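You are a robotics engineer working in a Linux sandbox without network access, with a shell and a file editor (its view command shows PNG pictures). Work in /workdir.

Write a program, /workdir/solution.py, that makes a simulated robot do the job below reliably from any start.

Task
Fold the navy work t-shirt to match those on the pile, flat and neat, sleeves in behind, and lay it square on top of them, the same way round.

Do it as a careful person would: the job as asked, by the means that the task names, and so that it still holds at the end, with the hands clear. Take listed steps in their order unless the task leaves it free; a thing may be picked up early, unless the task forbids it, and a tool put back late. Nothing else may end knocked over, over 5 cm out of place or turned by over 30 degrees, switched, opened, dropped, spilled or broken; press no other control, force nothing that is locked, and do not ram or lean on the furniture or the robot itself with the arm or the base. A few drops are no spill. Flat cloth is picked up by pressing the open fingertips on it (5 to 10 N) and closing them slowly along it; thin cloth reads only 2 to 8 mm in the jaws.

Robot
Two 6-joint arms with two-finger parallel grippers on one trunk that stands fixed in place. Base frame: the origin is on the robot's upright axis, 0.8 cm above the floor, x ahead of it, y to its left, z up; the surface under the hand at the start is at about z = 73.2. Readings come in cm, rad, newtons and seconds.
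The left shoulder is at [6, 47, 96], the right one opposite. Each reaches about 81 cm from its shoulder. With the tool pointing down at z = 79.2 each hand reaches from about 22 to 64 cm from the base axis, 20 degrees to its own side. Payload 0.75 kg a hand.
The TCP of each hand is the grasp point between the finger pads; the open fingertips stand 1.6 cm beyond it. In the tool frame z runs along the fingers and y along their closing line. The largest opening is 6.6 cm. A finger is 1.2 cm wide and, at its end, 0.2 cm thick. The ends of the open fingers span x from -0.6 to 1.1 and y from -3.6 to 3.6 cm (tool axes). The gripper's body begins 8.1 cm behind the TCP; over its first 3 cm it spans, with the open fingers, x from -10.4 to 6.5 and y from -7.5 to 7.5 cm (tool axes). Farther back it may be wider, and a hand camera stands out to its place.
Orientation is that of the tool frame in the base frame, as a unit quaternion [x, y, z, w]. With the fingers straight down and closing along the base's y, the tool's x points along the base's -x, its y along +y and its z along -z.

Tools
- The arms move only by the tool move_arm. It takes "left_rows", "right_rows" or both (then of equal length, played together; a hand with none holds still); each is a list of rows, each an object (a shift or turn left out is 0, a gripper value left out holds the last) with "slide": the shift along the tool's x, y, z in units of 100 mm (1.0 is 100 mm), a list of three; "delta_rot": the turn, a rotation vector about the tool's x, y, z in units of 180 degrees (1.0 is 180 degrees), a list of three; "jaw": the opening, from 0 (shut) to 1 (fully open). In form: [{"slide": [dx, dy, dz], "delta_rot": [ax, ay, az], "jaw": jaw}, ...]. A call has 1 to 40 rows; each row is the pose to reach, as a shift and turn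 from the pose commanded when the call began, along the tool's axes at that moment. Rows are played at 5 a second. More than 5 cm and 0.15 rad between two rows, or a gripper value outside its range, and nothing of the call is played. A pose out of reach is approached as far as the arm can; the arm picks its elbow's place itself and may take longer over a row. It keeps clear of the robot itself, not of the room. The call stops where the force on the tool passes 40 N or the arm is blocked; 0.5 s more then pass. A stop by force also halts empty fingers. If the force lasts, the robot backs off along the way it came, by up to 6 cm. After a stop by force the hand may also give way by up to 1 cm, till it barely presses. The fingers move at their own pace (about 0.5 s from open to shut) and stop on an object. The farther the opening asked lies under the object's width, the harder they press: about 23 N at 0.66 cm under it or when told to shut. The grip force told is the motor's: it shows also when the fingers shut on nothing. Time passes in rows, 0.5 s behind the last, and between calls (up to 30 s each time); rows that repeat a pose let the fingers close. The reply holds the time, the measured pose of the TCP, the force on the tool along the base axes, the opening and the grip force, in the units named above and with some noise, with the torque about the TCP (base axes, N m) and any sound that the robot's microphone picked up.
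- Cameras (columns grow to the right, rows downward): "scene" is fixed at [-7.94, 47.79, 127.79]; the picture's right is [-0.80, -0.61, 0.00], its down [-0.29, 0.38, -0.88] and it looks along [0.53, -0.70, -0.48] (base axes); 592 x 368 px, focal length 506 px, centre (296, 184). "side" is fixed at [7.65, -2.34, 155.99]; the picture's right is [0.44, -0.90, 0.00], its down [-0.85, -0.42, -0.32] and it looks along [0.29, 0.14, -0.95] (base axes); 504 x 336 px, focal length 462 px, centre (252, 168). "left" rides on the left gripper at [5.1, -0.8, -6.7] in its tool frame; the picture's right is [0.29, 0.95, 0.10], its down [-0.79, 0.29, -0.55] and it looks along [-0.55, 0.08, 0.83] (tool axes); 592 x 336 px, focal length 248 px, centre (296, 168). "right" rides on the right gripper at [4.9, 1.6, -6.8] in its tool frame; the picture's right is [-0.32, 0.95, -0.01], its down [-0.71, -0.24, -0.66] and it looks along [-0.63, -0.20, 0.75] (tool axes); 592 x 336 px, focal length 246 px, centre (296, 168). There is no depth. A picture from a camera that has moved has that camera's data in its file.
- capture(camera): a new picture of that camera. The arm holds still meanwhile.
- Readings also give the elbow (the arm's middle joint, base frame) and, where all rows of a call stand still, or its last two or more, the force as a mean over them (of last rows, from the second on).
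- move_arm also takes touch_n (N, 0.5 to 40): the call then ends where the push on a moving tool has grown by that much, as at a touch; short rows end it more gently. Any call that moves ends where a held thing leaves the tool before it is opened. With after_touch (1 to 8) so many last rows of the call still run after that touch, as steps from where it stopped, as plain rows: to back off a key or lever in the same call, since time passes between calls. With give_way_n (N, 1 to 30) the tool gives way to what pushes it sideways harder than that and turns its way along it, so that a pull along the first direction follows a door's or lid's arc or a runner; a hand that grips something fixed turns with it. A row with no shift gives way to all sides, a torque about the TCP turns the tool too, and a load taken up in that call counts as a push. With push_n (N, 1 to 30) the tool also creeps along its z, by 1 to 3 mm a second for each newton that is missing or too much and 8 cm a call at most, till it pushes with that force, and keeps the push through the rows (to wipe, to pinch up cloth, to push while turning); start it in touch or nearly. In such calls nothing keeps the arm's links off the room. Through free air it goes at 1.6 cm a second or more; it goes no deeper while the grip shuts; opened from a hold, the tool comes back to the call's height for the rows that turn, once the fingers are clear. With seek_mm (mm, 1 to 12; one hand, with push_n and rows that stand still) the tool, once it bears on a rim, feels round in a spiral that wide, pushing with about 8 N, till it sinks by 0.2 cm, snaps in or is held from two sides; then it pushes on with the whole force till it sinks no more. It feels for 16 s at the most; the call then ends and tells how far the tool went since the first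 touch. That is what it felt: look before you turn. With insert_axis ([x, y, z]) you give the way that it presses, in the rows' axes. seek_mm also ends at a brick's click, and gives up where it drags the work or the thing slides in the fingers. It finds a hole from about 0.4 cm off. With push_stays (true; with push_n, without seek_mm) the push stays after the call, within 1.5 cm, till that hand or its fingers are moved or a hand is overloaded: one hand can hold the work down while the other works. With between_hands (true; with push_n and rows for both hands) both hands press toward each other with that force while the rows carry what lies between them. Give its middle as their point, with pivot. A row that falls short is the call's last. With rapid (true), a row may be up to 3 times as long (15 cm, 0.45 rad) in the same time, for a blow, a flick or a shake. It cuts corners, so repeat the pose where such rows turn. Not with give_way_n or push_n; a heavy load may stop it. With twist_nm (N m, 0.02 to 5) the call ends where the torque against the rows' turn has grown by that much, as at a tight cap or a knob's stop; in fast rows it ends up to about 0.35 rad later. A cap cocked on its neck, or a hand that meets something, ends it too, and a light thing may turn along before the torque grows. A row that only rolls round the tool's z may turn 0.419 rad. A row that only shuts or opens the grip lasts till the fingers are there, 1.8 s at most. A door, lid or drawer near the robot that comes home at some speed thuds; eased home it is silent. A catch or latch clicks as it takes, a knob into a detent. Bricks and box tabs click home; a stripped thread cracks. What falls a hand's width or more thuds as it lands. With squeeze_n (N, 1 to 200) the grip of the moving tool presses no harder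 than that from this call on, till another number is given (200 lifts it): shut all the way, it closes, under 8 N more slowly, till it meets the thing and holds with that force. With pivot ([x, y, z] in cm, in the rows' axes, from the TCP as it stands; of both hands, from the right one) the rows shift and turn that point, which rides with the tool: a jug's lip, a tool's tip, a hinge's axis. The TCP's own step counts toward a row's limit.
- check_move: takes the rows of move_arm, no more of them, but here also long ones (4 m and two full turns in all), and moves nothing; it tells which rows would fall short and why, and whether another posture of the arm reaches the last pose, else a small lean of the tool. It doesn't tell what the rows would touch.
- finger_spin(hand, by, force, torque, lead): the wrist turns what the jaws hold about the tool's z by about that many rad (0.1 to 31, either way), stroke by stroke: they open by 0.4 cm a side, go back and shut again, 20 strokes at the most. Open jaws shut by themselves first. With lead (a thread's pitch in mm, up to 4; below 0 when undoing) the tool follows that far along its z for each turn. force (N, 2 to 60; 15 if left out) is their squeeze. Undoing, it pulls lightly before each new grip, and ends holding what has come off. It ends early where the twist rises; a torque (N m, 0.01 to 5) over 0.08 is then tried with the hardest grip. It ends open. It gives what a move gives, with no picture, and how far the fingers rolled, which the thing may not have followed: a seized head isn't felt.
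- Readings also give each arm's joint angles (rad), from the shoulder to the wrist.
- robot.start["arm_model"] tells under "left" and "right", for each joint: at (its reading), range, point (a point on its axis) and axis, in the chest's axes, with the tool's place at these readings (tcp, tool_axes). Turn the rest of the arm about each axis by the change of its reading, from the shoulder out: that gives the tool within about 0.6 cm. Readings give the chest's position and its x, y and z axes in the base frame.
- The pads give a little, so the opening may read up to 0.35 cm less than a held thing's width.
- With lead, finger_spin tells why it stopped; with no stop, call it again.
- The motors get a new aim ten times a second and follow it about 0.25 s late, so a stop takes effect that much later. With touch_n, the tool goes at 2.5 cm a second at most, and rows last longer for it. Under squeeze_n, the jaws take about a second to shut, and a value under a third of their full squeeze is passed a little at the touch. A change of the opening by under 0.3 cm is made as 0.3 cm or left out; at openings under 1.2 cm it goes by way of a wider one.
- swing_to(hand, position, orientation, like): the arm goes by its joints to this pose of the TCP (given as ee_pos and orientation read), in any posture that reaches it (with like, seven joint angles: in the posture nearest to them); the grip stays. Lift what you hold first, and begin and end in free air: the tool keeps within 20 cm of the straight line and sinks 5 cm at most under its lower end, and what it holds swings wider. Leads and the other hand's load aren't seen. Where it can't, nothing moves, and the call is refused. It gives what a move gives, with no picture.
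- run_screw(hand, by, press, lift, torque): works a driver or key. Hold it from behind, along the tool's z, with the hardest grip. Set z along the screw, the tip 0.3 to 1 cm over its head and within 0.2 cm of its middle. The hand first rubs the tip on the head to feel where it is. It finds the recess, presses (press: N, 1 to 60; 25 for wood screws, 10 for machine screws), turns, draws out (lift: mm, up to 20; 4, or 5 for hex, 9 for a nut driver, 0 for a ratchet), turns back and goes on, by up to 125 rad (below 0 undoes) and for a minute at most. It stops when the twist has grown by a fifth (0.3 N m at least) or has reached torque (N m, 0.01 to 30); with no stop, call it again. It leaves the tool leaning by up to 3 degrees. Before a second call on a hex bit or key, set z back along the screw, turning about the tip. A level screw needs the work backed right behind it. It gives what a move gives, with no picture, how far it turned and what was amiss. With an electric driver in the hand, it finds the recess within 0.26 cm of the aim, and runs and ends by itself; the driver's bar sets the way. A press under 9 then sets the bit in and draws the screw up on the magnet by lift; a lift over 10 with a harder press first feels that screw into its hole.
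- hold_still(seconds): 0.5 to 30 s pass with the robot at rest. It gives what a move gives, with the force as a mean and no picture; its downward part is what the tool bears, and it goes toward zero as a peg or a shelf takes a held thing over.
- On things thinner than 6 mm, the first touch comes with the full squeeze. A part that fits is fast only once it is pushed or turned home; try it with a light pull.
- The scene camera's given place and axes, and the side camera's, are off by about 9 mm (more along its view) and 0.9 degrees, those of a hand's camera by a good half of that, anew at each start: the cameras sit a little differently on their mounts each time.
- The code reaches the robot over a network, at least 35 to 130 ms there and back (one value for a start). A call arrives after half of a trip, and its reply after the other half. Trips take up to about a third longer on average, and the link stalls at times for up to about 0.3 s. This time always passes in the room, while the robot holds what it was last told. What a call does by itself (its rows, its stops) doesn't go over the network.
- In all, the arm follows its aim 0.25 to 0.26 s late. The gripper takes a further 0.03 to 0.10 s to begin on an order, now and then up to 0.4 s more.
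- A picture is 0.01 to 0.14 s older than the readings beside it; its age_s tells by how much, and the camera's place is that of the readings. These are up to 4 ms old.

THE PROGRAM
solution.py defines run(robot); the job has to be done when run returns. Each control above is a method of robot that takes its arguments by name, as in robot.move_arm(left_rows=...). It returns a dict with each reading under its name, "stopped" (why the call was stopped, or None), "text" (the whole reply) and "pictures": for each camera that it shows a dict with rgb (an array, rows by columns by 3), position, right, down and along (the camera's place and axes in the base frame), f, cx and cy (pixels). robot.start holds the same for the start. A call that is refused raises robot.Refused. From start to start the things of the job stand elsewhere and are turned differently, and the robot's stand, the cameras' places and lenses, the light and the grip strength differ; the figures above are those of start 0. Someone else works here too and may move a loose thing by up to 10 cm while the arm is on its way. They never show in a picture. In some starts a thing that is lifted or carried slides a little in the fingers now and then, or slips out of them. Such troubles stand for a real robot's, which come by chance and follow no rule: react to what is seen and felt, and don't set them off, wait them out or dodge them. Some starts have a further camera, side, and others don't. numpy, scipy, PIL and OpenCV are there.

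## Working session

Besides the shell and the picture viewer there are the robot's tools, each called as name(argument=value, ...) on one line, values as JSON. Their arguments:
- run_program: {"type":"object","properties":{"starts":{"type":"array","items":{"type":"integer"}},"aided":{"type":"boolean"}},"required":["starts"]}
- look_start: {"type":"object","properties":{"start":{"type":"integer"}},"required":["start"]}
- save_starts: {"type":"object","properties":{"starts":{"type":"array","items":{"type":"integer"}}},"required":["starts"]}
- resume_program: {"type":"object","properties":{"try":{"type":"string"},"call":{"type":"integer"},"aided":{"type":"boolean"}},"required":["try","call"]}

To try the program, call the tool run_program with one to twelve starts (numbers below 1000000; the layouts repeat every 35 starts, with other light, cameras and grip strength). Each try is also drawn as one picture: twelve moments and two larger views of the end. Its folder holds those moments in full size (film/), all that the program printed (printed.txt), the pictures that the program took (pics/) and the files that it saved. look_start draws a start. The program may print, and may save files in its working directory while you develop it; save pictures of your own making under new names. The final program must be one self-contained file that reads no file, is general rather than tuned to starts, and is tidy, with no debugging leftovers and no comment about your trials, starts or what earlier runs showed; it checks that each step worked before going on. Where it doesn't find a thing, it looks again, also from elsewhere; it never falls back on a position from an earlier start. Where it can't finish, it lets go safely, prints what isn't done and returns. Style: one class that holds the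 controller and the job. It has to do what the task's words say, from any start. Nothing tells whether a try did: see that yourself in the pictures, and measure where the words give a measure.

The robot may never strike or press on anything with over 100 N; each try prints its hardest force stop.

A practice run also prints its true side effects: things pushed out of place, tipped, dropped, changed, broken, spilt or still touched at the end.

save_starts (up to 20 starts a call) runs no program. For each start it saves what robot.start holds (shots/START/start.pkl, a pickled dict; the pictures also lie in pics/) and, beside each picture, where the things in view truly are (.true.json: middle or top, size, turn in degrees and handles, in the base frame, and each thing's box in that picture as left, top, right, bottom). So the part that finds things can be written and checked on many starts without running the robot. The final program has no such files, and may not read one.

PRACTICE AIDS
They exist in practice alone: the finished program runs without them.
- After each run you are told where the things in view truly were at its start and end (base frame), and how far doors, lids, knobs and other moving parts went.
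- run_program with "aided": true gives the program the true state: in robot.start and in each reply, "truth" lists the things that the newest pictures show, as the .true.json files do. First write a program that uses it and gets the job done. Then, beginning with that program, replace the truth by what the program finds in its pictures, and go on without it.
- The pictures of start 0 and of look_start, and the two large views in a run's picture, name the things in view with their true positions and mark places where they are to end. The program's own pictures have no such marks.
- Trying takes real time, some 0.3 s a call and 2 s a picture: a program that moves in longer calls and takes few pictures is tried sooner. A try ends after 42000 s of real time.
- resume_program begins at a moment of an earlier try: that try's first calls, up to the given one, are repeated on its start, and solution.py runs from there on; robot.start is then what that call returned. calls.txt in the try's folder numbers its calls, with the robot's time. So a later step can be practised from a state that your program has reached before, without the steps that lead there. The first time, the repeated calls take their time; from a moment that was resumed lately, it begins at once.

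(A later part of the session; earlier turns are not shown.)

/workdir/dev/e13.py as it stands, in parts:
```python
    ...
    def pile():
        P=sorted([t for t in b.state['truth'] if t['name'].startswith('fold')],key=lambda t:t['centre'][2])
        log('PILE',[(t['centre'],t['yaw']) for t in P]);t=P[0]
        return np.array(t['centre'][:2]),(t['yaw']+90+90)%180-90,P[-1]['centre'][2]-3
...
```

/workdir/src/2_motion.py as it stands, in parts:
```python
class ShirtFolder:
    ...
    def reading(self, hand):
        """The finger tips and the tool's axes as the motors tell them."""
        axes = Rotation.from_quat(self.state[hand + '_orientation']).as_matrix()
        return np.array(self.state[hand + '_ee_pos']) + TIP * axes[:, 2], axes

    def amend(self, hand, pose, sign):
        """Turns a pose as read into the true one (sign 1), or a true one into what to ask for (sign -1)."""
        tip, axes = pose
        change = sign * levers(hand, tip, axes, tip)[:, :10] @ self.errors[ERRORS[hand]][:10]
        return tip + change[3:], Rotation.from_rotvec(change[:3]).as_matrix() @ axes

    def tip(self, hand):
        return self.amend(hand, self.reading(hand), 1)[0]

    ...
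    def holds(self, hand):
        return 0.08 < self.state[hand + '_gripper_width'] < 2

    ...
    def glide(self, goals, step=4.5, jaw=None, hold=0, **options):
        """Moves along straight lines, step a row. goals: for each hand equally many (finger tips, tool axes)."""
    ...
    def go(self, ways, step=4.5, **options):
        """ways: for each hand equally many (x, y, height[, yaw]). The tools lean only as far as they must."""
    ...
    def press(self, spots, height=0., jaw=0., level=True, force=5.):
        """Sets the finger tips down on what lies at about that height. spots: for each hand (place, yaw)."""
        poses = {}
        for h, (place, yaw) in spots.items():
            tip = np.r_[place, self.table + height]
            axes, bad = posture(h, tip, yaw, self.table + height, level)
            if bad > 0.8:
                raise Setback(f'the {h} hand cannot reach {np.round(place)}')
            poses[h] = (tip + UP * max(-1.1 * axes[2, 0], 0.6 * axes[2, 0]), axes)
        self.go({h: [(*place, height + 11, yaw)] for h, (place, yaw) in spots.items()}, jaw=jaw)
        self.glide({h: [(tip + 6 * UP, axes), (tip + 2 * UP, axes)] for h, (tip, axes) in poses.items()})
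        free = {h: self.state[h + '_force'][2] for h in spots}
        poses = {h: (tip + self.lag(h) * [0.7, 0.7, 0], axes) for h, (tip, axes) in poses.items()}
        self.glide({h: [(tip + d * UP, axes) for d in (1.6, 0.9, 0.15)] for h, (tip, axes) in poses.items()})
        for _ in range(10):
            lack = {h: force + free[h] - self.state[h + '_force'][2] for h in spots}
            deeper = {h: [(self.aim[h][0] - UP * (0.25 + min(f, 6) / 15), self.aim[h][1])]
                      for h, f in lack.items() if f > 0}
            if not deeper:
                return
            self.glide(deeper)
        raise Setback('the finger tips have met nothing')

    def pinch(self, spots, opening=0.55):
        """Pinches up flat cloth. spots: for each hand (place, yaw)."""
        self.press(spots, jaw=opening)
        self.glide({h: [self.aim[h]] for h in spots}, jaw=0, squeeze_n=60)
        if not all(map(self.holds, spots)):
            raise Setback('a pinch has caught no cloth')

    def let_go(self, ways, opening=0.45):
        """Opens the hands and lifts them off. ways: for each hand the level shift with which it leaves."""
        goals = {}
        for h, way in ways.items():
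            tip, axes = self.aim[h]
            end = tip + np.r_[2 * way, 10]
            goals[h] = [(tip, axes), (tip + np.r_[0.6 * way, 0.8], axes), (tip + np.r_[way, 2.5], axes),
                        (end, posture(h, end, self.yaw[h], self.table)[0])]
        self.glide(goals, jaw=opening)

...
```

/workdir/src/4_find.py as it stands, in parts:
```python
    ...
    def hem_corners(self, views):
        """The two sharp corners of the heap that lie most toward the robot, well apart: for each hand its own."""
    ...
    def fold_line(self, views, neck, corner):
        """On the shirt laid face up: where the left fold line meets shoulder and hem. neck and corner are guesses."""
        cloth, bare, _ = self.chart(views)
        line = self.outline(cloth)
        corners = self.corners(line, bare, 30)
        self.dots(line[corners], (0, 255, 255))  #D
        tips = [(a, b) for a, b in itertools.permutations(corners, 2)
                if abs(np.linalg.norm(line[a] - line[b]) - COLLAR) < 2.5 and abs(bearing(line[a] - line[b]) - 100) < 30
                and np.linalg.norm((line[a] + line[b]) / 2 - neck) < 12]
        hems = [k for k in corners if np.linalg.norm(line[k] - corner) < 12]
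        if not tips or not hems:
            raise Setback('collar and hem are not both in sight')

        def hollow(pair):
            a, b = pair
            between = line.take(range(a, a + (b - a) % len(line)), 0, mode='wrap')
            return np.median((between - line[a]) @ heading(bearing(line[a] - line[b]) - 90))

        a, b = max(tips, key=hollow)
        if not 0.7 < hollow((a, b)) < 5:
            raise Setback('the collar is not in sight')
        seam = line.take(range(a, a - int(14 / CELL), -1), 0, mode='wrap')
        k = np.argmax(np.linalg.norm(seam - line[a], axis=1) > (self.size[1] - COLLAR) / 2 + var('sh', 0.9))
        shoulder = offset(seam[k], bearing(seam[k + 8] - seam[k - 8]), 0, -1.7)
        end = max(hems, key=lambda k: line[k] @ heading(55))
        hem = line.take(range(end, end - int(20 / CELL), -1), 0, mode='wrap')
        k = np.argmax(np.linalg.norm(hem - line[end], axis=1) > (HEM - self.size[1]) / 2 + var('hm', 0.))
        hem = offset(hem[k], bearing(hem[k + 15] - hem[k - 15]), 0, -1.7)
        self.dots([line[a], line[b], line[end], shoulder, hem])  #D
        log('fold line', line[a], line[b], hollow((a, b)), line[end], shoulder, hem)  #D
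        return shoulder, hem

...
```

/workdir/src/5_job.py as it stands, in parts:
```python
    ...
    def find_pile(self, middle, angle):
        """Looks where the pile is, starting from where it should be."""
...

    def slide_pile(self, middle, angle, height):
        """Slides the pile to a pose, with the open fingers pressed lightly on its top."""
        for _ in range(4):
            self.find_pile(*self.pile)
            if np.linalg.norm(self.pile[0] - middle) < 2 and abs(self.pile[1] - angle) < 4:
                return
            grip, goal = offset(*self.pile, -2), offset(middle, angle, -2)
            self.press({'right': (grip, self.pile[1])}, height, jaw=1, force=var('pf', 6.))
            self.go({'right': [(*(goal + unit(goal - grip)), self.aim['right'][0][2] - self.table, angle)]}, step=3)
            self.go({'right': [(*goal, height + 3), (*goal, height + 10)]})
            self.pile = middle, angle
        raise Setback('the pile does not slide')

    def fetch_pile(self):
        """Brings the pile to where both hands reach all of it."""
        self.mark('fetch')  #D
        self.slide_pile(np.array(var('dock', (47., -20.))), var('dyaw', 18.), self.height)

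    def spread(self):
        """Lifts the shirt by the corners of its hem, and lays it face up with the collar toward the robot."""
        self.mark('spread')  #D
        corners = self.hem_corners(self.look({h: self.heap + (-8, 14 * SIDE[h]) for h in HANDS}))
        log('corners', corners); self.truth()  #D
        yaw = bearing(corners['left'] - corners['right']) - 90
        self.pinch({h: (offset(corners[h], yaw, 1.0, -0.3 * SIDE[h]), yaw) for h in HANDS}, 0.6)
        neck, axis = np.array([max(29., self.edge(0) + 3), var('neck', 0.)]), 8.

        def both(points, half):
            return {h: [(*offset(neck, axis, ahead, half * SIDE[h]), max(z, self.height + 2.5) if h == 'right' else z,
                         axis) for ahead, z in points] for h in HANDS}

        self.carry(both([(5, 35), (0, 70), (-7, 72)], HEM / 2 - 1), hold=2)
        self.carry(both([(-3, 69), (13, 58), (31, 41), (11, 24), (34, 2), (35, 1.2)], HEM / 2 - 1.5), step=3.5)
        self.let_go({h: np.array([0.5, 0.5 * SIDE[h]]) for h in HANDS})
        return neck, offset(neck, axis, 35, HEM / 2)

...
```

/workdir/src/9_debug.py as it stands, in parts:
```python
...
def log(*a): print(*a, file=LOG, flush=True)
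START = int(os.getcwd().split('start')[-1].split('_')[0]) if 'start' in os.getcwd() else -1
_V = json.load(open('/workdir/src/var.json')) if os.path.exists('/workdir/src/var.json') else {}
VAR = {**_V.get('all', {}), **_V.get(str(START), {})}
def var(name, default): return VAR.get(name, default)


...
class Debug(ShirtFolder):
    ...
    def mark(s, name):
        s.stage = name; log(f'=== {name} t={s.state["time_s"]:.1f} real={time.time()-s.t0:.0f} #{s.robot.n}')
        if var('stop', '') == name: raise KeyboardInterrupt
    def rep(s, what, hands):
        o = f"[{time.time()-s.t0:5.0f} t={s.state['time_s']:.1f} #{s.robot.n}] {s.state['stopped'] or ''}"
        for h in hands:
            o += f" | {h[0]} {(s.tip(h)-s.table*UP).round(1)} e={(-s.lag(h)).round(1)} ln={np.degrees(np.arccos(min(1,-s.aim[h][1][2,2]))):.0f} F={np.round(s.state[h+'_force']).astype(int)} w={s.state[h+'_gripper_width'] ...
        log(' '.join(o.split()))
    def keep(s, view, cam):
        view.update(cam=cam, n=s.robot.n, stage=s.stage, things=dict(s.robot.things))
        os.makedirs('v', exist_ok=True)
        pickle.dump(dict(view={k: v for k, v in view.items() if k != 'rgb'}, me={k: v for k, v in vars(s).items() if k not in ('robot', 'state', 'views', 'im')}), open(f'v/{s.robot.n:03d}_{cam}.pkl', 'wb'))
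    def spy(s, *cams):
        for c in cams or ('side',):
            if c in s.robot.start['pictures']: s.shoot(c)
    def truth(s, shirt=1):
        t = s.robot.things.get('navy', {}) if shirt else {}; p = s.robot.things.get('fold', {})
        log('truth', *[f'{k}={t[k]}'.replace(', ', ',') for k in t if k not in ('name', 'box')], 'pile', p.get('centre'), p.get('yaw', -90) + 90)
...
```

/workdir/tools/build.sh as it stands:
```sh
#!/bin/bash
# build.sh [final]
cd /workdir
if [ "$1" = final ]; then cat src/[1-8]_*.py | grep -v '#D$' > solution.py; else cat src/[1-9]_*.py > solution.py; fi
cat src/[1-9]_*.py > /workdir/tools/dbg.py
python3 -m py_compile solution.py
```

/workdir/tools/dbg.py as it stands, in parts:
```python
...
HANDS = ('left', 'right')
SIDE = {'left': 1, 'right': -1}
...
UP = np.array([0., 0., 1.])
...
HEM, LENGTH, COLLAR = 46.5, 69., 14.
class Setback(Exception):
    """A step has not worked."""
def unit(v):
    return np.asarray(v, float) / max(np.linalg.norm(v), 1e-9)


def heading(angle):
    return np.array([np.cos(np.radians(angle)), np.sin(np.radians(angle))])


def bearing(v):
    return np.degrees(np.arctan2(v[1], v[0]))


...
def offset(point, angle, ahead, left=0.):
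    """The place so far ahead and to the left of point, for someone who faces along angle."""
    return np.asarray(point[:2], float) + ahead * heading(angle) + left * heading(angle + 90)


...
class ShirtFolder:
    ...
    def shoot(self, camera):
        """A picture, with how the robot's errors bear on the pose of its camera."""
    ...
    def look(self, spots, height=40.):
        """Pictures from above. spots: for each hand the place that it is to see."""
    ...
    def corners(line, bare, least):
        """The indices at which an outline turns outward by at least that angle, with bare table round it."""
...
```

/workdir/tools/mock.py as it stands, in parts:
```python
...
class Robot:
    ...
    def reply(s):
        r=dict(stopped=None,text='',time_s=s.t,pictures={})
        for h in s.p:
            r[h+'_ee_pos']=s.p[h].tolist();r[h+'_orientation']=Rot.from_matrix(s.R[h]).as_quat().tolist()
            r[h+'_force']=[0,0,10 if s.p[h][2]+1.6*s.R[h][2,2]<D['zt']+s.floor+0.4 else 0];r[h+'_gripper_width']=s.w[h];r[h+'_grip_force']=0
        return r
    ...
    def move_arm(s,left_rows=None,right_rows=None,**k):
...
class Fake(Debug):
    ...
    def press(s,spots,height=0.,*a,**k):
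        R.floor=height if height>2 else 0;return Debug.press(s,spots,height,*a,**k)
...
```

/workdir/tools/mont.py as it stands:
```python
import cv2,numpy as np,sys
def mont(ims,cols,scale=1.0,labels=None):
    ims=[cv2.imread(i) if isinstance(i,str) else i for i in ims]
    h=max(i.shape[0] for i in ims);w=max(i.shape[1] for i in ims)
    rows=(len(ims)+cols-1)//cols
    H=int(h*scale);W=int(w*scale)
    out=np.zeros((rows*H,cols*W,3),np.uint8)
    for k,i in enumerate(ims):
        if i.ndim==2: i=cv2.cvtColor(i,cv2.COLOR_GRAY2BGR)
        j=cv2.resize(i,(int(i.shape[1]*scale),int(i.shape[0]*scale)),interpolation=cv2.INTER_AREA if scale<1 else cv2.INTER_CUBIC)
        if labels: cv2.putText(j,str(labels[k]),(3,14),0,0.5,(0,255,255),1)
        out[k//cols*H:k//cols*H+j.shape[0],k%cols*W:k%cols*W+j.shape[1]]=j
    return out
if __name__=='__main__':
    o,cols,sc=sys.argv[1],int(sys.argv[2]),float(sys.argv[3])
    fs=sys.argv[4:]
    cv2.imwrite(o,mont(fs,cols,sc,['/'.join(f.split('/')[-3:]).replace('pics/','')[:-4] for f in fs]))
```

View /workdir/view/a.png

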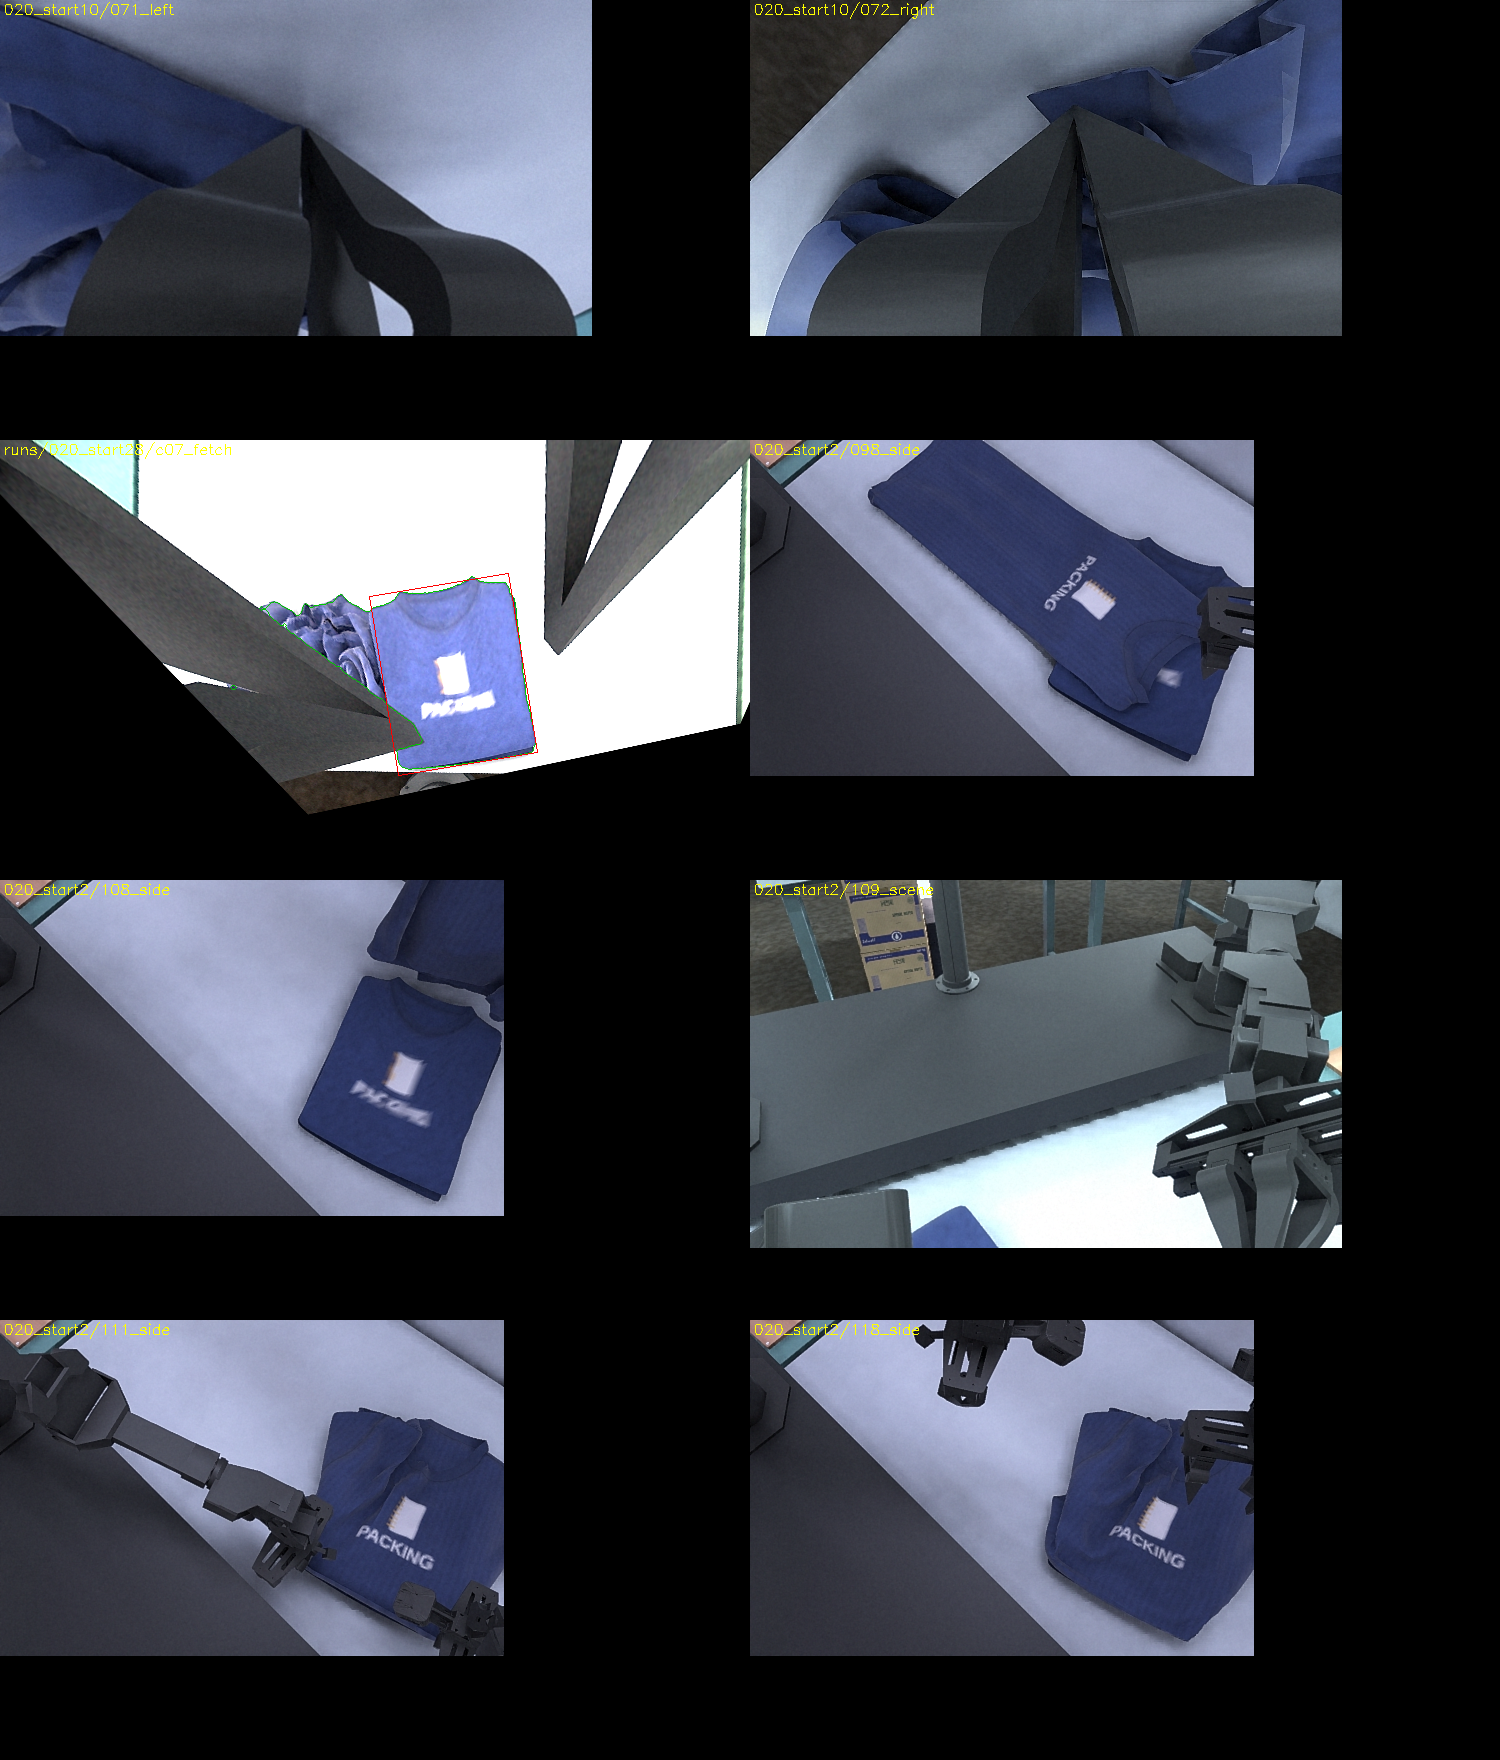

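```bash
cd /workdir
python3 - <<'E'
p='src/5_job.py';s=open(p).read()
a=s.index('    def slide_pile');b=s.index('    def fetch_pile')
s=s[:a]+'''    def slide_pile(self, middle, angle, height):
        """Slides the pile to a pose with the finger tips on its top, at the point that also turns it as wanted."""
        for _ in range(7):
            self.find_pile(*self.pile)
            shift, turn = middle - self.pile[0], angle - self.pile[1]
            if np.linalg.norm(shift) < 2.5 and abs(turn) < 4:
                return
            across = shift @ heading(self.pile[1] + 90)
            lever = np.clip(300 * np.radians(turn) / np.copysign(abs(across) + 0.5, across), -13, 13)
            grip, goal = offset(*self.pile, lever), offset(middle, angle, lever)
            self.press({'right': (grip, 0.)}, height, jaw=0.2, level=False)
            self.go({'right': [(*(goal + unit(goal - grip)), self.aim['right'][0][2] - self.table, turn)]}, step=3)
            self.go({'right': [(*goal, height + 10)]})
            self.pile = middle, angle
        raise Setback('the pile does not slide')

'''+s[b:]
s=s.replace('''        corners = self.hem_corners(self.look({h: self.heap + (-8, 14 * SIDE[h]) for h in HANDS}))
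        log('corners', corners); self.truth()  #D
        yaw = bearing(corners['left'] - corners['right']) - 90
        self.pinch({h: (offset(corners[h], yaw, 1.0, -0.3 * SIDE[h]), yaw) for h in HANDS}, 0.6)
''','''        corners = self.hem_corners(self.look({h: self.heap + (-8, 14 * SIDE[h]) for h in HANDS}))
        log('corners', corners); self.truth()  #D
        yaw = bearing(corners['left'] - corners['right']) - 90
        self.pinch({h: (offset(corners[h], yaw, 1.0, -var('cin', 0.3) * SIDE[h]), yaw) for h in HANDS}, 0.6)
''')
s=s.replace('''        self.find_pile(*self.pile)
        self.mark('stack')  #D''','''        if var('trial', 0): self.trial(near, far)  #D
        self.find_pile(*self.pile)
        self.mark('stack')  #D''')
open(p,'w').write(s)

p='src/2_motion.py';s=open(p).read()
a=s.index('    def pinch');b=s.index('    def let_go')
s=s[:a]+'''    def pinch(self, spots, opening=0.55):
        """Pinches up flat cloth. spots: for each hand (place, yaw)."""
        for more in (0, 1, 2):
            self.press(spots, jaw=min(1, opening + 0.2 * more), force=5 + 2 * more)
            self.glide({h: [self.aim[h]] for h in spots}, jaw=0, squeeze_n=60)
            spots = {h: spot for h, spot in spots.items() if not self.holds(h)}
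            if not spots:
                return
            self.glide({h: [(self.aim[h][0] + 3 * UP, self.aim[h][1])] for h in spots})
        raise Setback('a pinch has caught no cloth')

'''+s[b:]
s=s.replace("height + 11, yaw)]","height + 9, yaw)]")
open(p,'w').write(s)

p='src/4_find.py';s=open(p).read()
a=s.index('        tips = [(a, b)');b=s.index('        seam = line.take')
s=s[:a]+'''        tips = [k for k in corners if np.linalg.norm(line[k] - neck - (-3, COLLAR / 2 + 1)) < 8.5]
        hems = [k for k in corners if np.linalg.norm(line[k] - corner) < 12]
        if not tips or not hems:
            raise Setback('collar and hem are not both in sight')
        a = min(tips, key=lambda k: line[k] @ heading(10))
'''+s[b:]
s=s.replace("line[a], line[b], line[end]","line[a], line[end]").replace("line[a], line[b], hollow((a, b)), ","line[a], ")
open(p,'w').write(s)

p='src/9_debug.py';s=open(p).read()
s=s.replace('''    def keep(s, view''','''    def trial(s, near, far):
        s.mark('trial')
        combos = list(itertools.product((0.3, 1.1, 2.2, 4.), (0.5, 1.), (4, 14), (0, 1)))
        order = np.concatenate([np.random.RandomState(k).permutation(32) for k in range(4)])
        axis = bearing(far - near)
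        plan = [{'left': (far, -1, 0), 'right': (near, 1, 0)}, {'left': (far, -1, 25)}, {'left': (near, 1, 25)}, {'left': (far, -1, 9), 'right': (near, 1, -8)}, {'left': (near, 1, 14)}, {'left': (far, -1, 17)}]
        for k, where in enumerate(plan):
            inset, opening, force, slow = combos[order[(var('trial', 0) - 1) * len(plan) + k]]
            spots = {h: (offset(p, axis, sg * inset, dy), axis) for h, (p, sg, dy) in where.items()}
            try:
                if 'right' not in spots: s.go({'right': [(33, -15, 16)]})
                s.press(spots, jaw=opening, force=force)
                pre = {h: (s.state[h + '_force'][2], s.tip(h)[2] - s.table, np.degrees(s.amend(h, s.reading(h), 1)[1][2, 1])) for h in spots}
                t0 = s.state['time_s']
                js = np.linspace(opening, 0, 2 + int(10 * opening * slow))[1:]
                s.state.update(s.robot.move_arm(**{h + '_rows': [{'slide': [0.002 * slow * (i % 2) * (i < len(js) - 1), 0, 0], 'jaw': float(j)} for i, j in enumerate(js)] for h in spots}, squeeze_n=200))
                s.rep('', list(spots))
                w0 = {h: s.state[h + '_gripper_width'] for h in spots}; t1 = s.state['time_s']
                low = {h: s.aim[h] for h in spots}
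                s.glide({h: [(low[h][0] + 6 * UP, low[h][1])] for h in spots})
                for h in spots:
                    s.shoot(h); log('TRIAL', START, k, h, where[h][1], inset, opening, force, slow, 'F %.0f z %.1f roll %.1f' % pre[h], 'dt %.1f' % (t1 - t0), 'w', w0[h], s.state[h + '_gripper_width'], s.robot.n)
                s.glide({h: [(low[h][0] + 1.0 * UP, low[h][1])] for h in spots})
                s.glide({h: [(low[h][0] + 1.0 * UP, low[h][1])] * 2 + [(low[h][0] + 8 * UP, low[h][1])] for h in spots}, jaw=0.5)
            except Setback as e: log('trial', e)
        s.spy(); raise KeyboardInterrupt
    def keep(s, view''')
open(p,'w').write(s)
import json
json.dump({"all":{"mid":14},**{str(s):{"trial":i+1,"dip":[0,6][i%2],"span":[6.5,5.5][i//2%2],"cin":[0.3,0.9][i//4%2]} for i,s in enumerate([5,3,26,9,30,28,21,2,1,7,10,23])}},open('src/var.json','w'))
E
tools/build.sh; python3 tools/mock.py 5 | cut -c1-200 | tail -22
```

```text
trial limit right [30.7  6.  70.7] [1.14 1.22 0.   0.7  0.   1.23 1.14] 58.70205805970047
trial limit right [30.7  6.  70.2] [1.14 1.23 0.   0.69 0.   1.22 1.14] 58.750988723595114Traceback (most recent call last):
  File "/workdir/tools/mock.py", line 61, in <module>
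    J=Fake(R);J.run();print('done t=',round(R.t,1));os.system("grep -E '!!|===|TROU' log.txt | head -40")
              ~~~~~^^
  File "/workdir/tools/dbg.py", line 704, in run
    self.stack(self.fold_sides(*where))
    ~~~~~~~~~~^^^^^^^^^^^^^^^^^^^^^^^^^
  File "/workdir/tools/dbg.py", line 664, in stack
    if var('trial', 0): self.trial(near, far)  #D
                        ~~~~~~~~~~^^^^^^^^^^^
  File "/workdir/tools/dbg.py", line 765, in trial
    s.state.update(s.robot.move_arm(**{h + '_rows': [{'slide': [0.002 * slow * (i % 2) * (i < len(js) - 1), 0, 0], 'jaw': float(j)} for i, j in enumerate(js)] for h in spots}, squeeze_n=200))
                   ~~~~~~~~~~~~~~~~^^^^^^^^^^^^^^^^^^^^^^^^^^^^^^^^^^^^^^^^^^^^^^^^^^^^^^^^^^^^^^^^^^^^^^^^^^^^^^^^^^^^^^^^^^^^^^^^^^^^^^^^^^^^^^^^^^^^^^^^^^^^^^^^^^^^^^^^^^^^^^^^^^^^^^^^^^^
  File "/workdir/tools/dbg.py", line 734, in f
    r = getattr(s.r, k)(**kw); s.n += 1; s.see(r); return r
  File "/workdir/tools/mock.py", line 31, in move_arm
    r=rows[i];p0,R0=B[h];p=p0+R0@np.array(r['slide'])*10;R=R0@Rot.from_rotvec(np.array(r['delta_rot'])*np.pi).as_matrix()
                                                                                       ~^^^^^^^^^^^^^
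KeyError: 'delta_rot'
```

```bash
cd /workdir; sed -i "s/r\['delta_rot'\]/r.get('delta_rot',[0,0,0])/; s/r\['slide'\]/r.get('slide',[0,0,0])/; s/10 if s.p\[h\]\[2\]+1.6\*s.R\[h\]\[2,2\]<D\['zt'\]+s.floor+0.4 else 0/max(0,20*(D['zt']+s.floor+0.6-s.p[h][2]-1.6*s.R[h][2,2]))/" tools/mock.py; python3 tools/mock.py 5 2>&1| cut -c1-200 | tail -4; grep -c TRIAL /tmp/mock_start5/log.txt
```

```text
  File "/workdir/tools/dbg.py", line 775, in trial
    s.spy(); raise KeyboardInterrupt
             ^^^^^^^^^^^^^^^^^^^^^^^
KeyboardInterrupt
6
```

run_program(starts=[5,3,26,9,30,28,21,2,1,7,10,23], aided=true)

```text
start 5: the program ran to its end; ended at 92 s after 72 calls; force stops 0; side effects: work pile was pushed out of place; work tee is still touched; picture: runs/021_start5/film.png
truly, at the start (base frame, cm): navy work t-shirt middle [47.8, 12.5, 75.1], its own corners (two of the hem, then the upper outer ends) [[32.1, 0.7, 73.6], [36.1, 30.1, 73.8], [59.4, 33.8, 73.8], [46.3, -6.5, 75.8]], the middle of its top edge [61.5, 13.4, 74.2], 31% lying open
truly, at the end (base frame, cm): navy work t-shirt middle [55.0, 16.7, 80.1], its own corners (two of the hem, then the upper outer ends) [[74.8, 12.3, 74.9], [62.3, 31.5, 88.0], [46.8, 22.1, 73.5], [47.9, -10.2, 78.2]], the middle of its top edge [43.6, 17.1, 75.2], 30% lying open; folded work t-shirt middle [48.1, -20.4, 76.3], turned -69.0 degrees; folded work t-shirt middle [48.5, -21.2, 74.3], turned -71.0 degrees
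Not done: a move ended early (stopped in row 9 (right hand): the held thing left the tool; the commanded pose is now the measured one)

start 3: the program ran to its end; ended at 194 s after 132 calls; force stops 0; side effects: work pile was pushed out of place; picture: runs/021_start3/film.png
truly, at the start (base frame, cm): navy work t-shirt middle [35.2, 6.4, 75.3], its own corners (two of the hem, then the upper outer ends) [[22.8, -8.9, 73.7], [19.6, 20.6, 74.0], [41.2, 29.9, 74.0], [38.4, -12.5, 76.0]], the middle of its top edge [48.3, 10.5, 74.4], 32% lying open; folded work t-shirt middle [49.1, -37.3, 76.5], turned -84.0 degrees; folded work t-shirt middle [49.8, -37.9, 74.5], turned -86.0 degrees
truly, at the end (base frame, cm): navy work t-shirt middle [43.7, 7.6, 75.3], its own corners (two of the hem, then the upper outer ends) [[59.9, 34.5, 73.7], [33.2, 34.8, 73.7], [46.2, -7.3, 79.1], [36.0, -8.9, 76.1]], the middle of its top edge [40.9, -19.1, 77.7], 47% lying open; folded work t-shirt middle [47.4, -20.1, 76.5], turned -72.0 degrees; folded work t-shirt middle [47.9, -20.3, 74.5], turned -75.0 degrees; punch comb middle [40.5, 67.7, 77.1], turned -85.0 degrees

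start 26: the program ran to its end; ended at 54 s after 57 calls; force stops 0; side effects: work pile was pushed out of place; picture: runs/021_start26/film.png
truly, at the start (base frame, cm): navy work t-shirt middle [38.3, 3.0, 75.1], its own corners (two of the hem, then the upper outer ends) [[27.3, -13.3, 73.5], [21.4, 15.8, 73.8], [42.1, 27.0, 73.8], [43.2, -15.4, 75.8]], the middle of its top edge [50.9, 8.4, 74.2], 32% lying open; folded work t-shirt middle [41.8, -41.3, 76.3], turned -89.0 degrees; folded work t-shirt middle [42.4, -42.1, 74.2], turned -92.0 degrees
truly, at the end (base frame, cm): navy work t-shirt middle [38.2, 5.4, 75.2], its own corners (two of the hem, then the upper outer ends) [[29.7, -12.2, 73.5], [21.1, 15.9, 73.7], [42.4, 27.5, 73.8], [41.9, -7.3, 76.8]], the middle of its top edge [51.1, 10.0, 74.1], 28% lying open; folded work t-shirt middle [47.5, -20.4, 76.3], turned -70.0 degrees; folded work t-shirt middle [47.8, -21.5, 74.2], turned -73.0 degrees
Not done: the corners of the hem are not in sight

start 9: the program ran to its end; ended at 83 s after 70 calls; force stops 0; side effects: work pile was pushed out of place; picture: runs/021_start9/film.png
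truly, at the start (base frame, cm): navy work t-shirt middle [41.7, 12.8, 74.9], its own corners (two of the hem, then the upper outer ends) [[34.5, -5.5, 73.4], [22.4, 21.6, 73.6], [40.2, 37.0, 73.7], [50.4, -4.1, 75.6]], the middle of its top edge [52.8, 20.8, 74.0], 32% lying open; folded work t-shirt middle [52.0, -32.7, 76.1], turned -82.0 degrees; folded work t-shirt middle [52.5, -33.0, 74.1], turned -84.0 degrees
truly, at the end (base frame, cm): navy work t-shirt middle [48.4, 3.0, 75.6], its own corners (two of the hem, then the upper outer ends) [[67.1, -18.0, 74.2], [58.7, 25.8, 74.4], [37.9, 28.9, 74.2], [39.8, -20.1, 77.2]], the middle of its top edge [27.7, 2.0, 73.4], 49% lying open; folded work t-shirt middle [46.8, -19.8, 76.1], turned -70.0 degrees; folded work t-shirt middle [47.3, -20.3, 74.1], turned -73.0 degrees
Not done: collar and hem are not both in sight

start 30: the program ran to its end; ended at 118 s after 91 calls; force stops 0; side effects: work pile was pushed out of place; picture: runs/021_start30/film.png
truly, at the start (base frame, cm): navy work t-shirt middle [46.3, 2.4, 75.4], its own corners (two of the hem, then the upper outer ends) [[33.7, -12.7, 73.8], [30.8, 16.9, 74.1], [52.6, 25.9, 74.1], [49.2, -16.4, 76.1]], the middle of its top edge [59.4, 6.5, 74.5], 32% lying open; folded work t-shirt middle [46.8, -39.6, 76.6], turned -102.0 degrees; folded work t-shirt middle [47.0, -40.8, 74.6], turned -105.0 degrees
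truly, at the end (base frame, cm): navy work t-shirt middle [45.8, 3.3, 76.5], its own corners (two of the hem, then the upper outer ends) [[47.8, 33.3, 73.8], [42.8, 35.7, 73.9], [50.7, -13.9, 79.3], [39.2, -11.7, 77.7]], the middle of its top edge [44.8, -25.0, 77.8], 47% lying open; folded work t-shirt middle [47.8, -19.7, 76.6], turned -70.0 degrees; folded work t-shirt middle [48.0, -21.1, 74.6], turned -73.0 degrees
Not done: the print is not on top

start 28: the program ran to its end; ended at 54 s after 57 calls; force stops 0; side effects: work pile was pushed out of place; picture: runs/021_start28/film.png
truly, at the start (base frame, cm): navy work t-shirt middle [46.7, -12.2, 75.8], its own corners (two of the hem, then the upper outer ends) [[33.5, -26.8, 74.2], [31.8, 2.8, 74.5], [53.9, 11.0, 74.5], [48.9, -31.2, 76.5]], the middle of its top edge [59.9, -8.7, 74.9], 31% lying open; folded work t-shirt middle [52.9, -52.0, 77.0], turned -70.0 degrees; folded work t-shirt middle [53.2, -53.1, 74.9], turned -73.0 degrees
truly, at the end (base frame, cm): navy work t-shirt middle [44.2, 6.5, 75.9], its own corners (two of the hem, then the upper outer ends) [[32.0, -8.9, 74.2], [28.4, 19.1, 74.4], [54.0, 27.2, 74.5], [44.0, -6.6, 76.7]], the middle of its top edge [58.8, 8.8, 74.8], 28% lying open; folded work t-shirt middle [47.7, -20.4, 77.0], turned -71.0 degrees; folded work t-shirt middle [48.1, -21.4, 74.9], turned -73.0 degrees
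Not done: the right hand cannot reach [30. 18.]

start 21: the program ran to its end; ended at 74 s after 70 calls; force stops 0; side effects: work pile was pushed out of place; picture: runs/021_start21/film.png
truly, at the start (base frame, cm): navy work t-shirt middle [36.2, -8.9, 74.9], its own corners (two of the hem, then the upper outer ends) [[23.5, -23.9, 73.4], [20.9, 5.7, 73.6], [42.7, 14.5, 73.6], [39.0, -27.8, 75.6]], the middle of its top edge [49.3, -5.0, 74.0], 32% lying open; folded work t-shirt middle [50.0, -52.6, 76.1], turned -96.0 degrees
truly, at the end (base frame, cm): navy work t-shirt middle [32.9, 1.7, 75.0], its own corners (two of the hem, then the upper outer ends) [[19.6, -14.7, 73.4], [18.1, 14.8, 73.5], [43.5, 22.1, 73.7], [31.9, -12.0, 75.3]], the middle of its top edge [48.3, 4.2, 73.9], 28% lying open; folded work t-shirt middle [47.1, -20.8, 76.1], turned -68.0 degrees; folded work t-shirt middle [47.4, -22.1, 74.1], turned -70.0 degrees
Not done: a move ended early (left hand out of reach, approached as far as the arm can)

start 2: the program ran to its end; ended at 59 s after 59 calls; force stops 0; side effects: work pile was pushed out of place; picture: runs/021_start2/film.png
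truly, at the start (base frame, cm): navy work t-shirt middle [32.5, 6.1, 76.3], its own corners (two of the hem, then the upper outer ends) [[17.5, -6.7, 74.8], [19.6, 22.9, 75.0], [42.6, 28.2, 75.0], [32.2, -13.0, 77.0]], the middle of its top edge [46.0, 7.9, 75.4], 32% lying open; folded work t-shirt middle [44.6, -46.4, 77.5], turned -89.0 degrees; folded work t-shirt middle [45.2, -47.4, 75.5], turned -91.0 degrees
truly, at the end (base frame, cm): navy work t-shirt middle [32.3, 6.3, 76.4], its own corners (two of the hem, then the upper outer ends) [[17.5, -6.7, 74.8], [19.6, 22.9, 75.0], [42.6, 28.2, 75.0], [30.8, -11.0, 77.2]], the middle of its top edge [46.0, 7.9, 75.4], 31% lying open; folded work t-shirt middle [47.5, -19.9, 77.5], turned -70.0 degrees; folded work t-shirt middle [47.9, -20.5, 75.5], turned -72.0 degrees
Not done: a move ended early (right hand out of reach, approached as far as the arm can)

start 1: the program ran to its end; ended at 108 s after 83 calls; force stops 0; side effects: work pile was pushed out of place; picture: runs/021_start1/film.png
truly, at the start (base frame, cm): navy work t-shirt middle [46.6, 5.2, 75.3], its own corners (two of the hem, then the upper outer ends) [[31.0, -6.8, 73.7], [34.7, 22.6, 74.0], [57.9, 26.7, 74.0], [45.4, -13.8, 76.0]], the middle of its top edge [60.3, 6.3, 74.4], 32% lying open
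truly, at the end (base frame, cm): navy work t-shirt middle [44.8, 6.7, 75.7], its own corners (two of the hem, then the upper outer ends) [[52.4, 42.0, 74.1], [36.9, 41.8, 73.7], [50.9, -10.0, 78.2], [38.2, -8.8, 77.6]], the middle of its top edge [44.9, -23.0, 77.6], 51% lying open; folded work t-shirt middle [47.5, -19.7, 76.5], turned -70.0 degrees; folded work t-shirt middle [47.8, -21.1, 74.4], turned -73.0 degrees
Not done: the print is not on top

start 7: the program ran to its end; ended at 112 s after 89 calls; force stops 0; side effects: work pile was pushed out of place; work tee is still touched; picture: runs/021_start7/film.png
truly, at the start (base frame, cm): navy work t-shirt middle [35.0, -2.1, 75.8], its own corners (two of the hem, then the upper outer ends) [[19.8, -14.7, 74.2], [22.4, 14.9, 74.5], [45.5, 19.7, 74.5], [34.4, -21.2, 76.5]], the middle of its top edge [48.6, -0.6, 74.9], 32% lying open; folded work t-shirt middle [44.1, -50.1, 77.0], turned -86.0 degrees; folded work t-shirt middle [44.5, -50.1, 75.0], turned -89.0 degrees
truly, at the end (base frame, cm): navy work t-shirt middle [48.2, 3.1, 76.7], its own corners (two of the hem, then the upper outer ends) [[72.2, -11.4, 75.2], [61.2, 21.7, 75.2], [33.6, 25.3, 75.5], [39.5, -20.0, 78.4]], the middle of its top edge [26.4, 0.4, 74.2], 54% lying open; folded work t-shirt middle [47.0, -19.7, 77.0], turned -69.0 degrees; punch comb middle [57.1, 57.8, 77.6], turned -97.0 degrees; folded work t-shirt middle [47.2, -21.1, 75.0], turned -72.0 degrees; punch comb middle [57.7, 62.6, 77.7], turned -97.0 degrees
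Not done: a move ended early (stopped in row 4 (right hand): the held thing left the tool; the commanded pose is now the measured one)

start 10: the program ran to its end; ended at 190 s after 128 calls; force stops 0; side effects: work pile was pushed out of place; picture: runs/021_start10/film.png
truly, at the start (base frame, cm): navy work t-shirt middle [48.0, 0.9, 74.8], its own corners (two of the hem, then the upper outer ends) [[30.6, -8.3, 73.3], [39.1, 20.2, 73.5], [62.7, 20.2, 73.6], [43.6, -17.6, 75.5]], the middle of its top edge [61.6, -0.3, 73.9], 31% lying open; folded work t-shirt middle [53.2, -44.4, 76.0], turned -94.0 degrees; folded work t-shirt middle [53.7, -45.6, 74.0], turned -96.0 degrees
truly, at the end (base frame, cm): navy work t-shirt middle [43.4, 8.1, 74.8], its own corners (two of the hem, then the upper outer ends) [[53.1, 38.4, 73.8], [35.9, 39.8, 73.3], [47.1, -7.8, 77.5], [37.3, -7.7, 73.4]], the middle of its top edge [42.2, -20.1, 77.2], 50% lying open; folded work t-shirt middle [47.2, -20.7, 76.0], turned -67.0 degrees; folded work t-shirt middle [47.6, -22.1, 74.0], turned -70.0 degrees

start 23: the program ran to its end; ended at 119 s after 87 calls; force stops 0; side effects: work pile was pushed out of place; work tee is still touched; picture: runs/021_start23/film.png
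truly, at the start (base frame, cm): navy work t-shirt middle [44.5, -7.0, 76.3], its own corners (two of the hem, then the upper outer ends) [[29.7, -19.9, 74.8], [31.4, 9.7, 75.0], [54.3, 15.2, 75.0], [44.5, -26.0, 77.0]], the middle of its top edge [58.1, -5.0, 75.4], 32% lying open; folded work t-shirt middle [46.6, -46.5, 77.5], turned -108.0 degrees; folded work t-shirt middle [46.7, -47.2, 75.5], turned -111.0 degrees
truly, at the end (base frame, cm): navy work t-shirt middle [39.3, 0.4, 79.4], its own corners (two of the hem, then the upper outer ends) [[66.5, -7.0, 75.5], [43.6, 24.4, 75.3], [18.8, 11.1, 74.0], [40.7, -20.7, 78.6]], the middle of its top edge [23.1, -0.1, 85.0], 38% lying open; folded work t-shirt middle [47.5, -18.9, 77.5], turned -69.0 degrees; folded work t-shirt middle [47.7, -20.3, 75.5], turned -71.0 degrees
Not done: a move ended early (stopped in row 8 (left hand): the held thing left the tool; the commanded pose is now the measured one)
```

```bash
cd /workdir; grep -h TRIAL runs/021_*/log.txt; f(){ sed 's/ F=\[[^]]*\]//g; s/^\[ *[0-9]* //' | cut -c1-170; }; for s in 5 21 2; do echo S$s; sed -n '/^corners/,$p' runs/021_start$s/log.txt | grep -v ^truth | f | tail -11; done; for s in 7 23; do echo S$s; sed -n '/^fold line/,$p' runs/021_start$s/log.txt | f| tail -9; done
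```

```text
TRIAL 10 1 left -1 1.1 1.0 4 0 F 11 z 0.2 roll 0.3 dt 5.6 w 0.61 0.61 87
TRIAL 10 2 left 1 1.1 0.5 14 1 F 18 z 0.3 roll 0.4 dt 1.8 w 1.54 1.77 96
TRIAL 10 3 left -1 0.3 1.0 4 1 F 7 z 0.2 roll 0.6 dt 15.4 w 0.67 0.64 105
TRIAL 10 3 right 1 0.3 1.0 4 1 F 7 z 0.2 roll -0.4 dt 15.4 w 0.0 0.0 106
TRIAL 10 4 left 1 2.2 1.0 4 0 F 9 z 0.3 roll 0.0 dt 2.1 w 0.64 0.64 116
TRIAL 10 5 left -1 0.3 0.5 4 0 F 6 z 0.2 roll 0.5 dt 1.5 w 0.2 0.2 125
TRIAL 3 0 left -1 4.0 1.0 4 0 F 15 z 0.9 roll -0.3 dt 5.6 w 0.45 0.44 85
TRIAL 3 0 right 1 4.0 1.0 4 0 F 9 z 0.9 roll -0.7 dt 5.6 w 0.68 0.65 86
TRIAL 3 1 left -1 4.0 0.5 14 0 F 19 z 0.7 roll -0.3 dt 1.6 w 0.0 0.0 96
TRIAL 3 2 left 1 2.2 1.0 4 0 F 25 z 0.6 roll -0.3 dt 2.6 w 0.34 0.33 105
TRIAL 3 3 left -1 1.1 1.0 4 1 F 14 z 0.8 roll -0.2 dt 8.6 w 0.66 0.62 113
TRIAL 3 3 right 1 1.1 1.0 4 1 F 10 z 0.3 roll -0.2 dt 8.6 w 0.62 0.52 114
TRIAL 3 5 left -1 0.3 1.0 4 1 F 14 z 1.3 roll -0.6 dt 9.2 w 0.73 0.72 129
S5
t=72.0 #59] | l [60. 26. 0.7] e=[-0.6 -0.4 -0.5] ln=0 w=0.23 | r [ 65.9 -16.4 4.6] e=[-0.8 0.2 -1.5] ln=24 w=0.23
t=75.2 #60] | l [60.7 27.2 8.4] e=[-0.9 -0.2 -2.8] ln=2 w=2.93 | r [ 67. -17.2 13.2] e=[-0.6 0.4 -2.9] ln=30 w=2.93
=== sides t=75.2 real=541 #60
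t=77.9 #61] | l [46.4 25.4 30.2] e=[-0. 0.2 -1.8] ln=10 w=6.61 | r [27.7 -6.5 31.3] e=[ 0.1 -0.1 -0.7] ln=10 w=6.61
fold line [26.89  6.66] [62.54 25.59] [31.15 13.93] [59.55 16.13]
t=80.7 #65] | l [59.4 16.4 8. ] e=[-0.2 0.2 -1. ] ln=10 w=3.61 | r [31.3 13.1 7.6] e=[ 0.2 -0.8 -1.4] ln=20 w=3.61
t=81.7 #66] | l [58.9 16.3 1.6] e=[-0.6 0.1 -0.6] ln=10 w=3.61 | r [31.4 13.4 1.7] e=[ 0.3 -0.5 -0.7] ln=22 w=3.61
t=82.9 #67] | l [59.8 15.8 0.8] e=[-0.2 -0.3 0.5] ln=10 w=3.61 | r [31.5 13.8 0.4] e=[ 0.5 -0.5 -0.2] ln=22 w=3.61
t=88.5 #68] | l [60.1 15.8 0.8] e=[ 0.1 -0.2 0.5] ln=10 w=0.84 | r [31.7 13.9 0.4] e=[ 0.7 -0.4 -0.1] ln=22 w=0.34
t=91.5 #69] stopped in row 9 (right hand): the held thing left the tool; the commanded pose is now the measured one | l [59.6 27.7 23. ] e=[ 28.1 -14.3 -32. ] ln=20 w=0.4
TROUBLE a move ended early (stopped in row 9 (right hand): the held thing left the tool; the commanded pose is now the measured one)
S21
corners {'left': array([18.03, 15.13]), 'right': array([ 20.  , -14.39])}
t=74.0 #67] | l [19.3 15.7 9.4] e=[0.2 1.4 0.4] ln=0 w=3.99 | r [ 21.1 -13.4 8.8] e=[ 0.2 -0. -0.2] ln=0 w=3.96
TROUBLE a move ended early (left hand out of reach, approached as far as the arm can)
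S2
corners {'left': array([31.37, 28.29]), 'right': array([18.29,  8.27])}
t=59.0 #56] | l [31.5 27.1 8.8] e=[-0.2 0.1 -0.2] ln=0 w=4.0 | r [20. 7.6 8.3] e=[ 0.4 -0.9 -0.7] ln=0 w=3.95
TROUBLE a move ended early (right hand out of reach, approached as far as the arm can)
S7
fold line [25.43  7.85] [60.66 26.16] [30.39 14.37] [59.7  16.67]
t=102.5 #82] | l [59.5 17.3 8.2] e=[-0.2 0.7 -0.8] ln=10 w=3.59 | r [30.3 13.8 7.7] e=[-0. -0.6 -1.3] ln=20 w=3.59
t=103.5 #83] | l [59.4 17.1 1.2] e=[-0.3 0.4 -0.9] ln=9 w=3.59 | r [30.5 14. 1.5] e=[ 0.1 -0.4 -0.9] ln=20 w=3.59
t=104.8 #84] | l [59.8 16.8 0. ] e=[-0.1 0.4 -0.3] ln=9 w=3.59 | r [30.7 14.3 0.5] e=[ 0.4 -0.3 0. ] ln=20 w=3.59
t=110.3 #85] | l [59.9 16.6 0. ] e=[-0. 0.2 -0.3] ln=9 w=0.48 | r [30.8 14.5 0.5] e=[ 0.5 -0.2 0. ] ln=20 w=0.41
t=112.3 #86] stopped in row 4 (right hand): the held thing left the tool; the commanded pose is now the measured one | l [61. 21. 7.5] e=[ 29.5 -21. -47.5] ln=22 w=0.26 |
TROUBLE a move ended early (stopped in row 4 (right hand): the held thing left the tool; the commanded pose is now the measured one)
S23
t=99.7 #77] | l [60.1 16.8 0.8] e=[0.2 0.3 0.5] ln=9 w=3.6 | r [32.3 15.9 0.8] e=[ 0.3 -0.3 0.1] ln=29 w=3.6
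t=105.3 #78] | l [60.4 16.8 0.8] e=[0.5 0.3 0.5] ln=9 w=0.0 | r [32.5 16. 0.8] e=[ 0.5 -0.2 0.1] ln=29 w=0.28
t=106.2 #79] | l [59.5 17.3 1. ] e=[-0.4 0.8 -2.3] ln=9 w=0.0
t=107.4 #80] | l [59. 16.9 6.3] e=[-0.7 0.2 -2.7] ln=10 w=5.0
t=108.5 #81] | l [59.4 16.9 1.6] e=[-0.4 0.2 -0.6] ln=9 w=5.0
t=110.2 #82] | l [60. 16.6 0.8] e=[0. 0.1 0.5] ln=9 w=4.93
t=115.9 #83] | l [60.3 16.8 0.8] e=[0.3 0.3 0.5] ln=9 w=0.38
t=118.6 #84] stopped in row 8 (left hand): the held thing left the tool; the commanded pose is now the measured one | l [62.5 26.2 17.7] e=[ 30.9 -16.8 -37.3] ln=22 w=0.0
TROUBLE a move ended early (stopped in row 8 (left hand): the held thing left the tool; the commanded pose is now the measured one)
```

```bash
cd /workdir; python3 tools/mont.py view/a.png 3 0.8 runs/021_start{26,28,21}/c*spread.png runs/021_start{9,7,23}/c*sides.png runs/021_start{30,1,3}/c*strip.png
```

```text
(no output)
```

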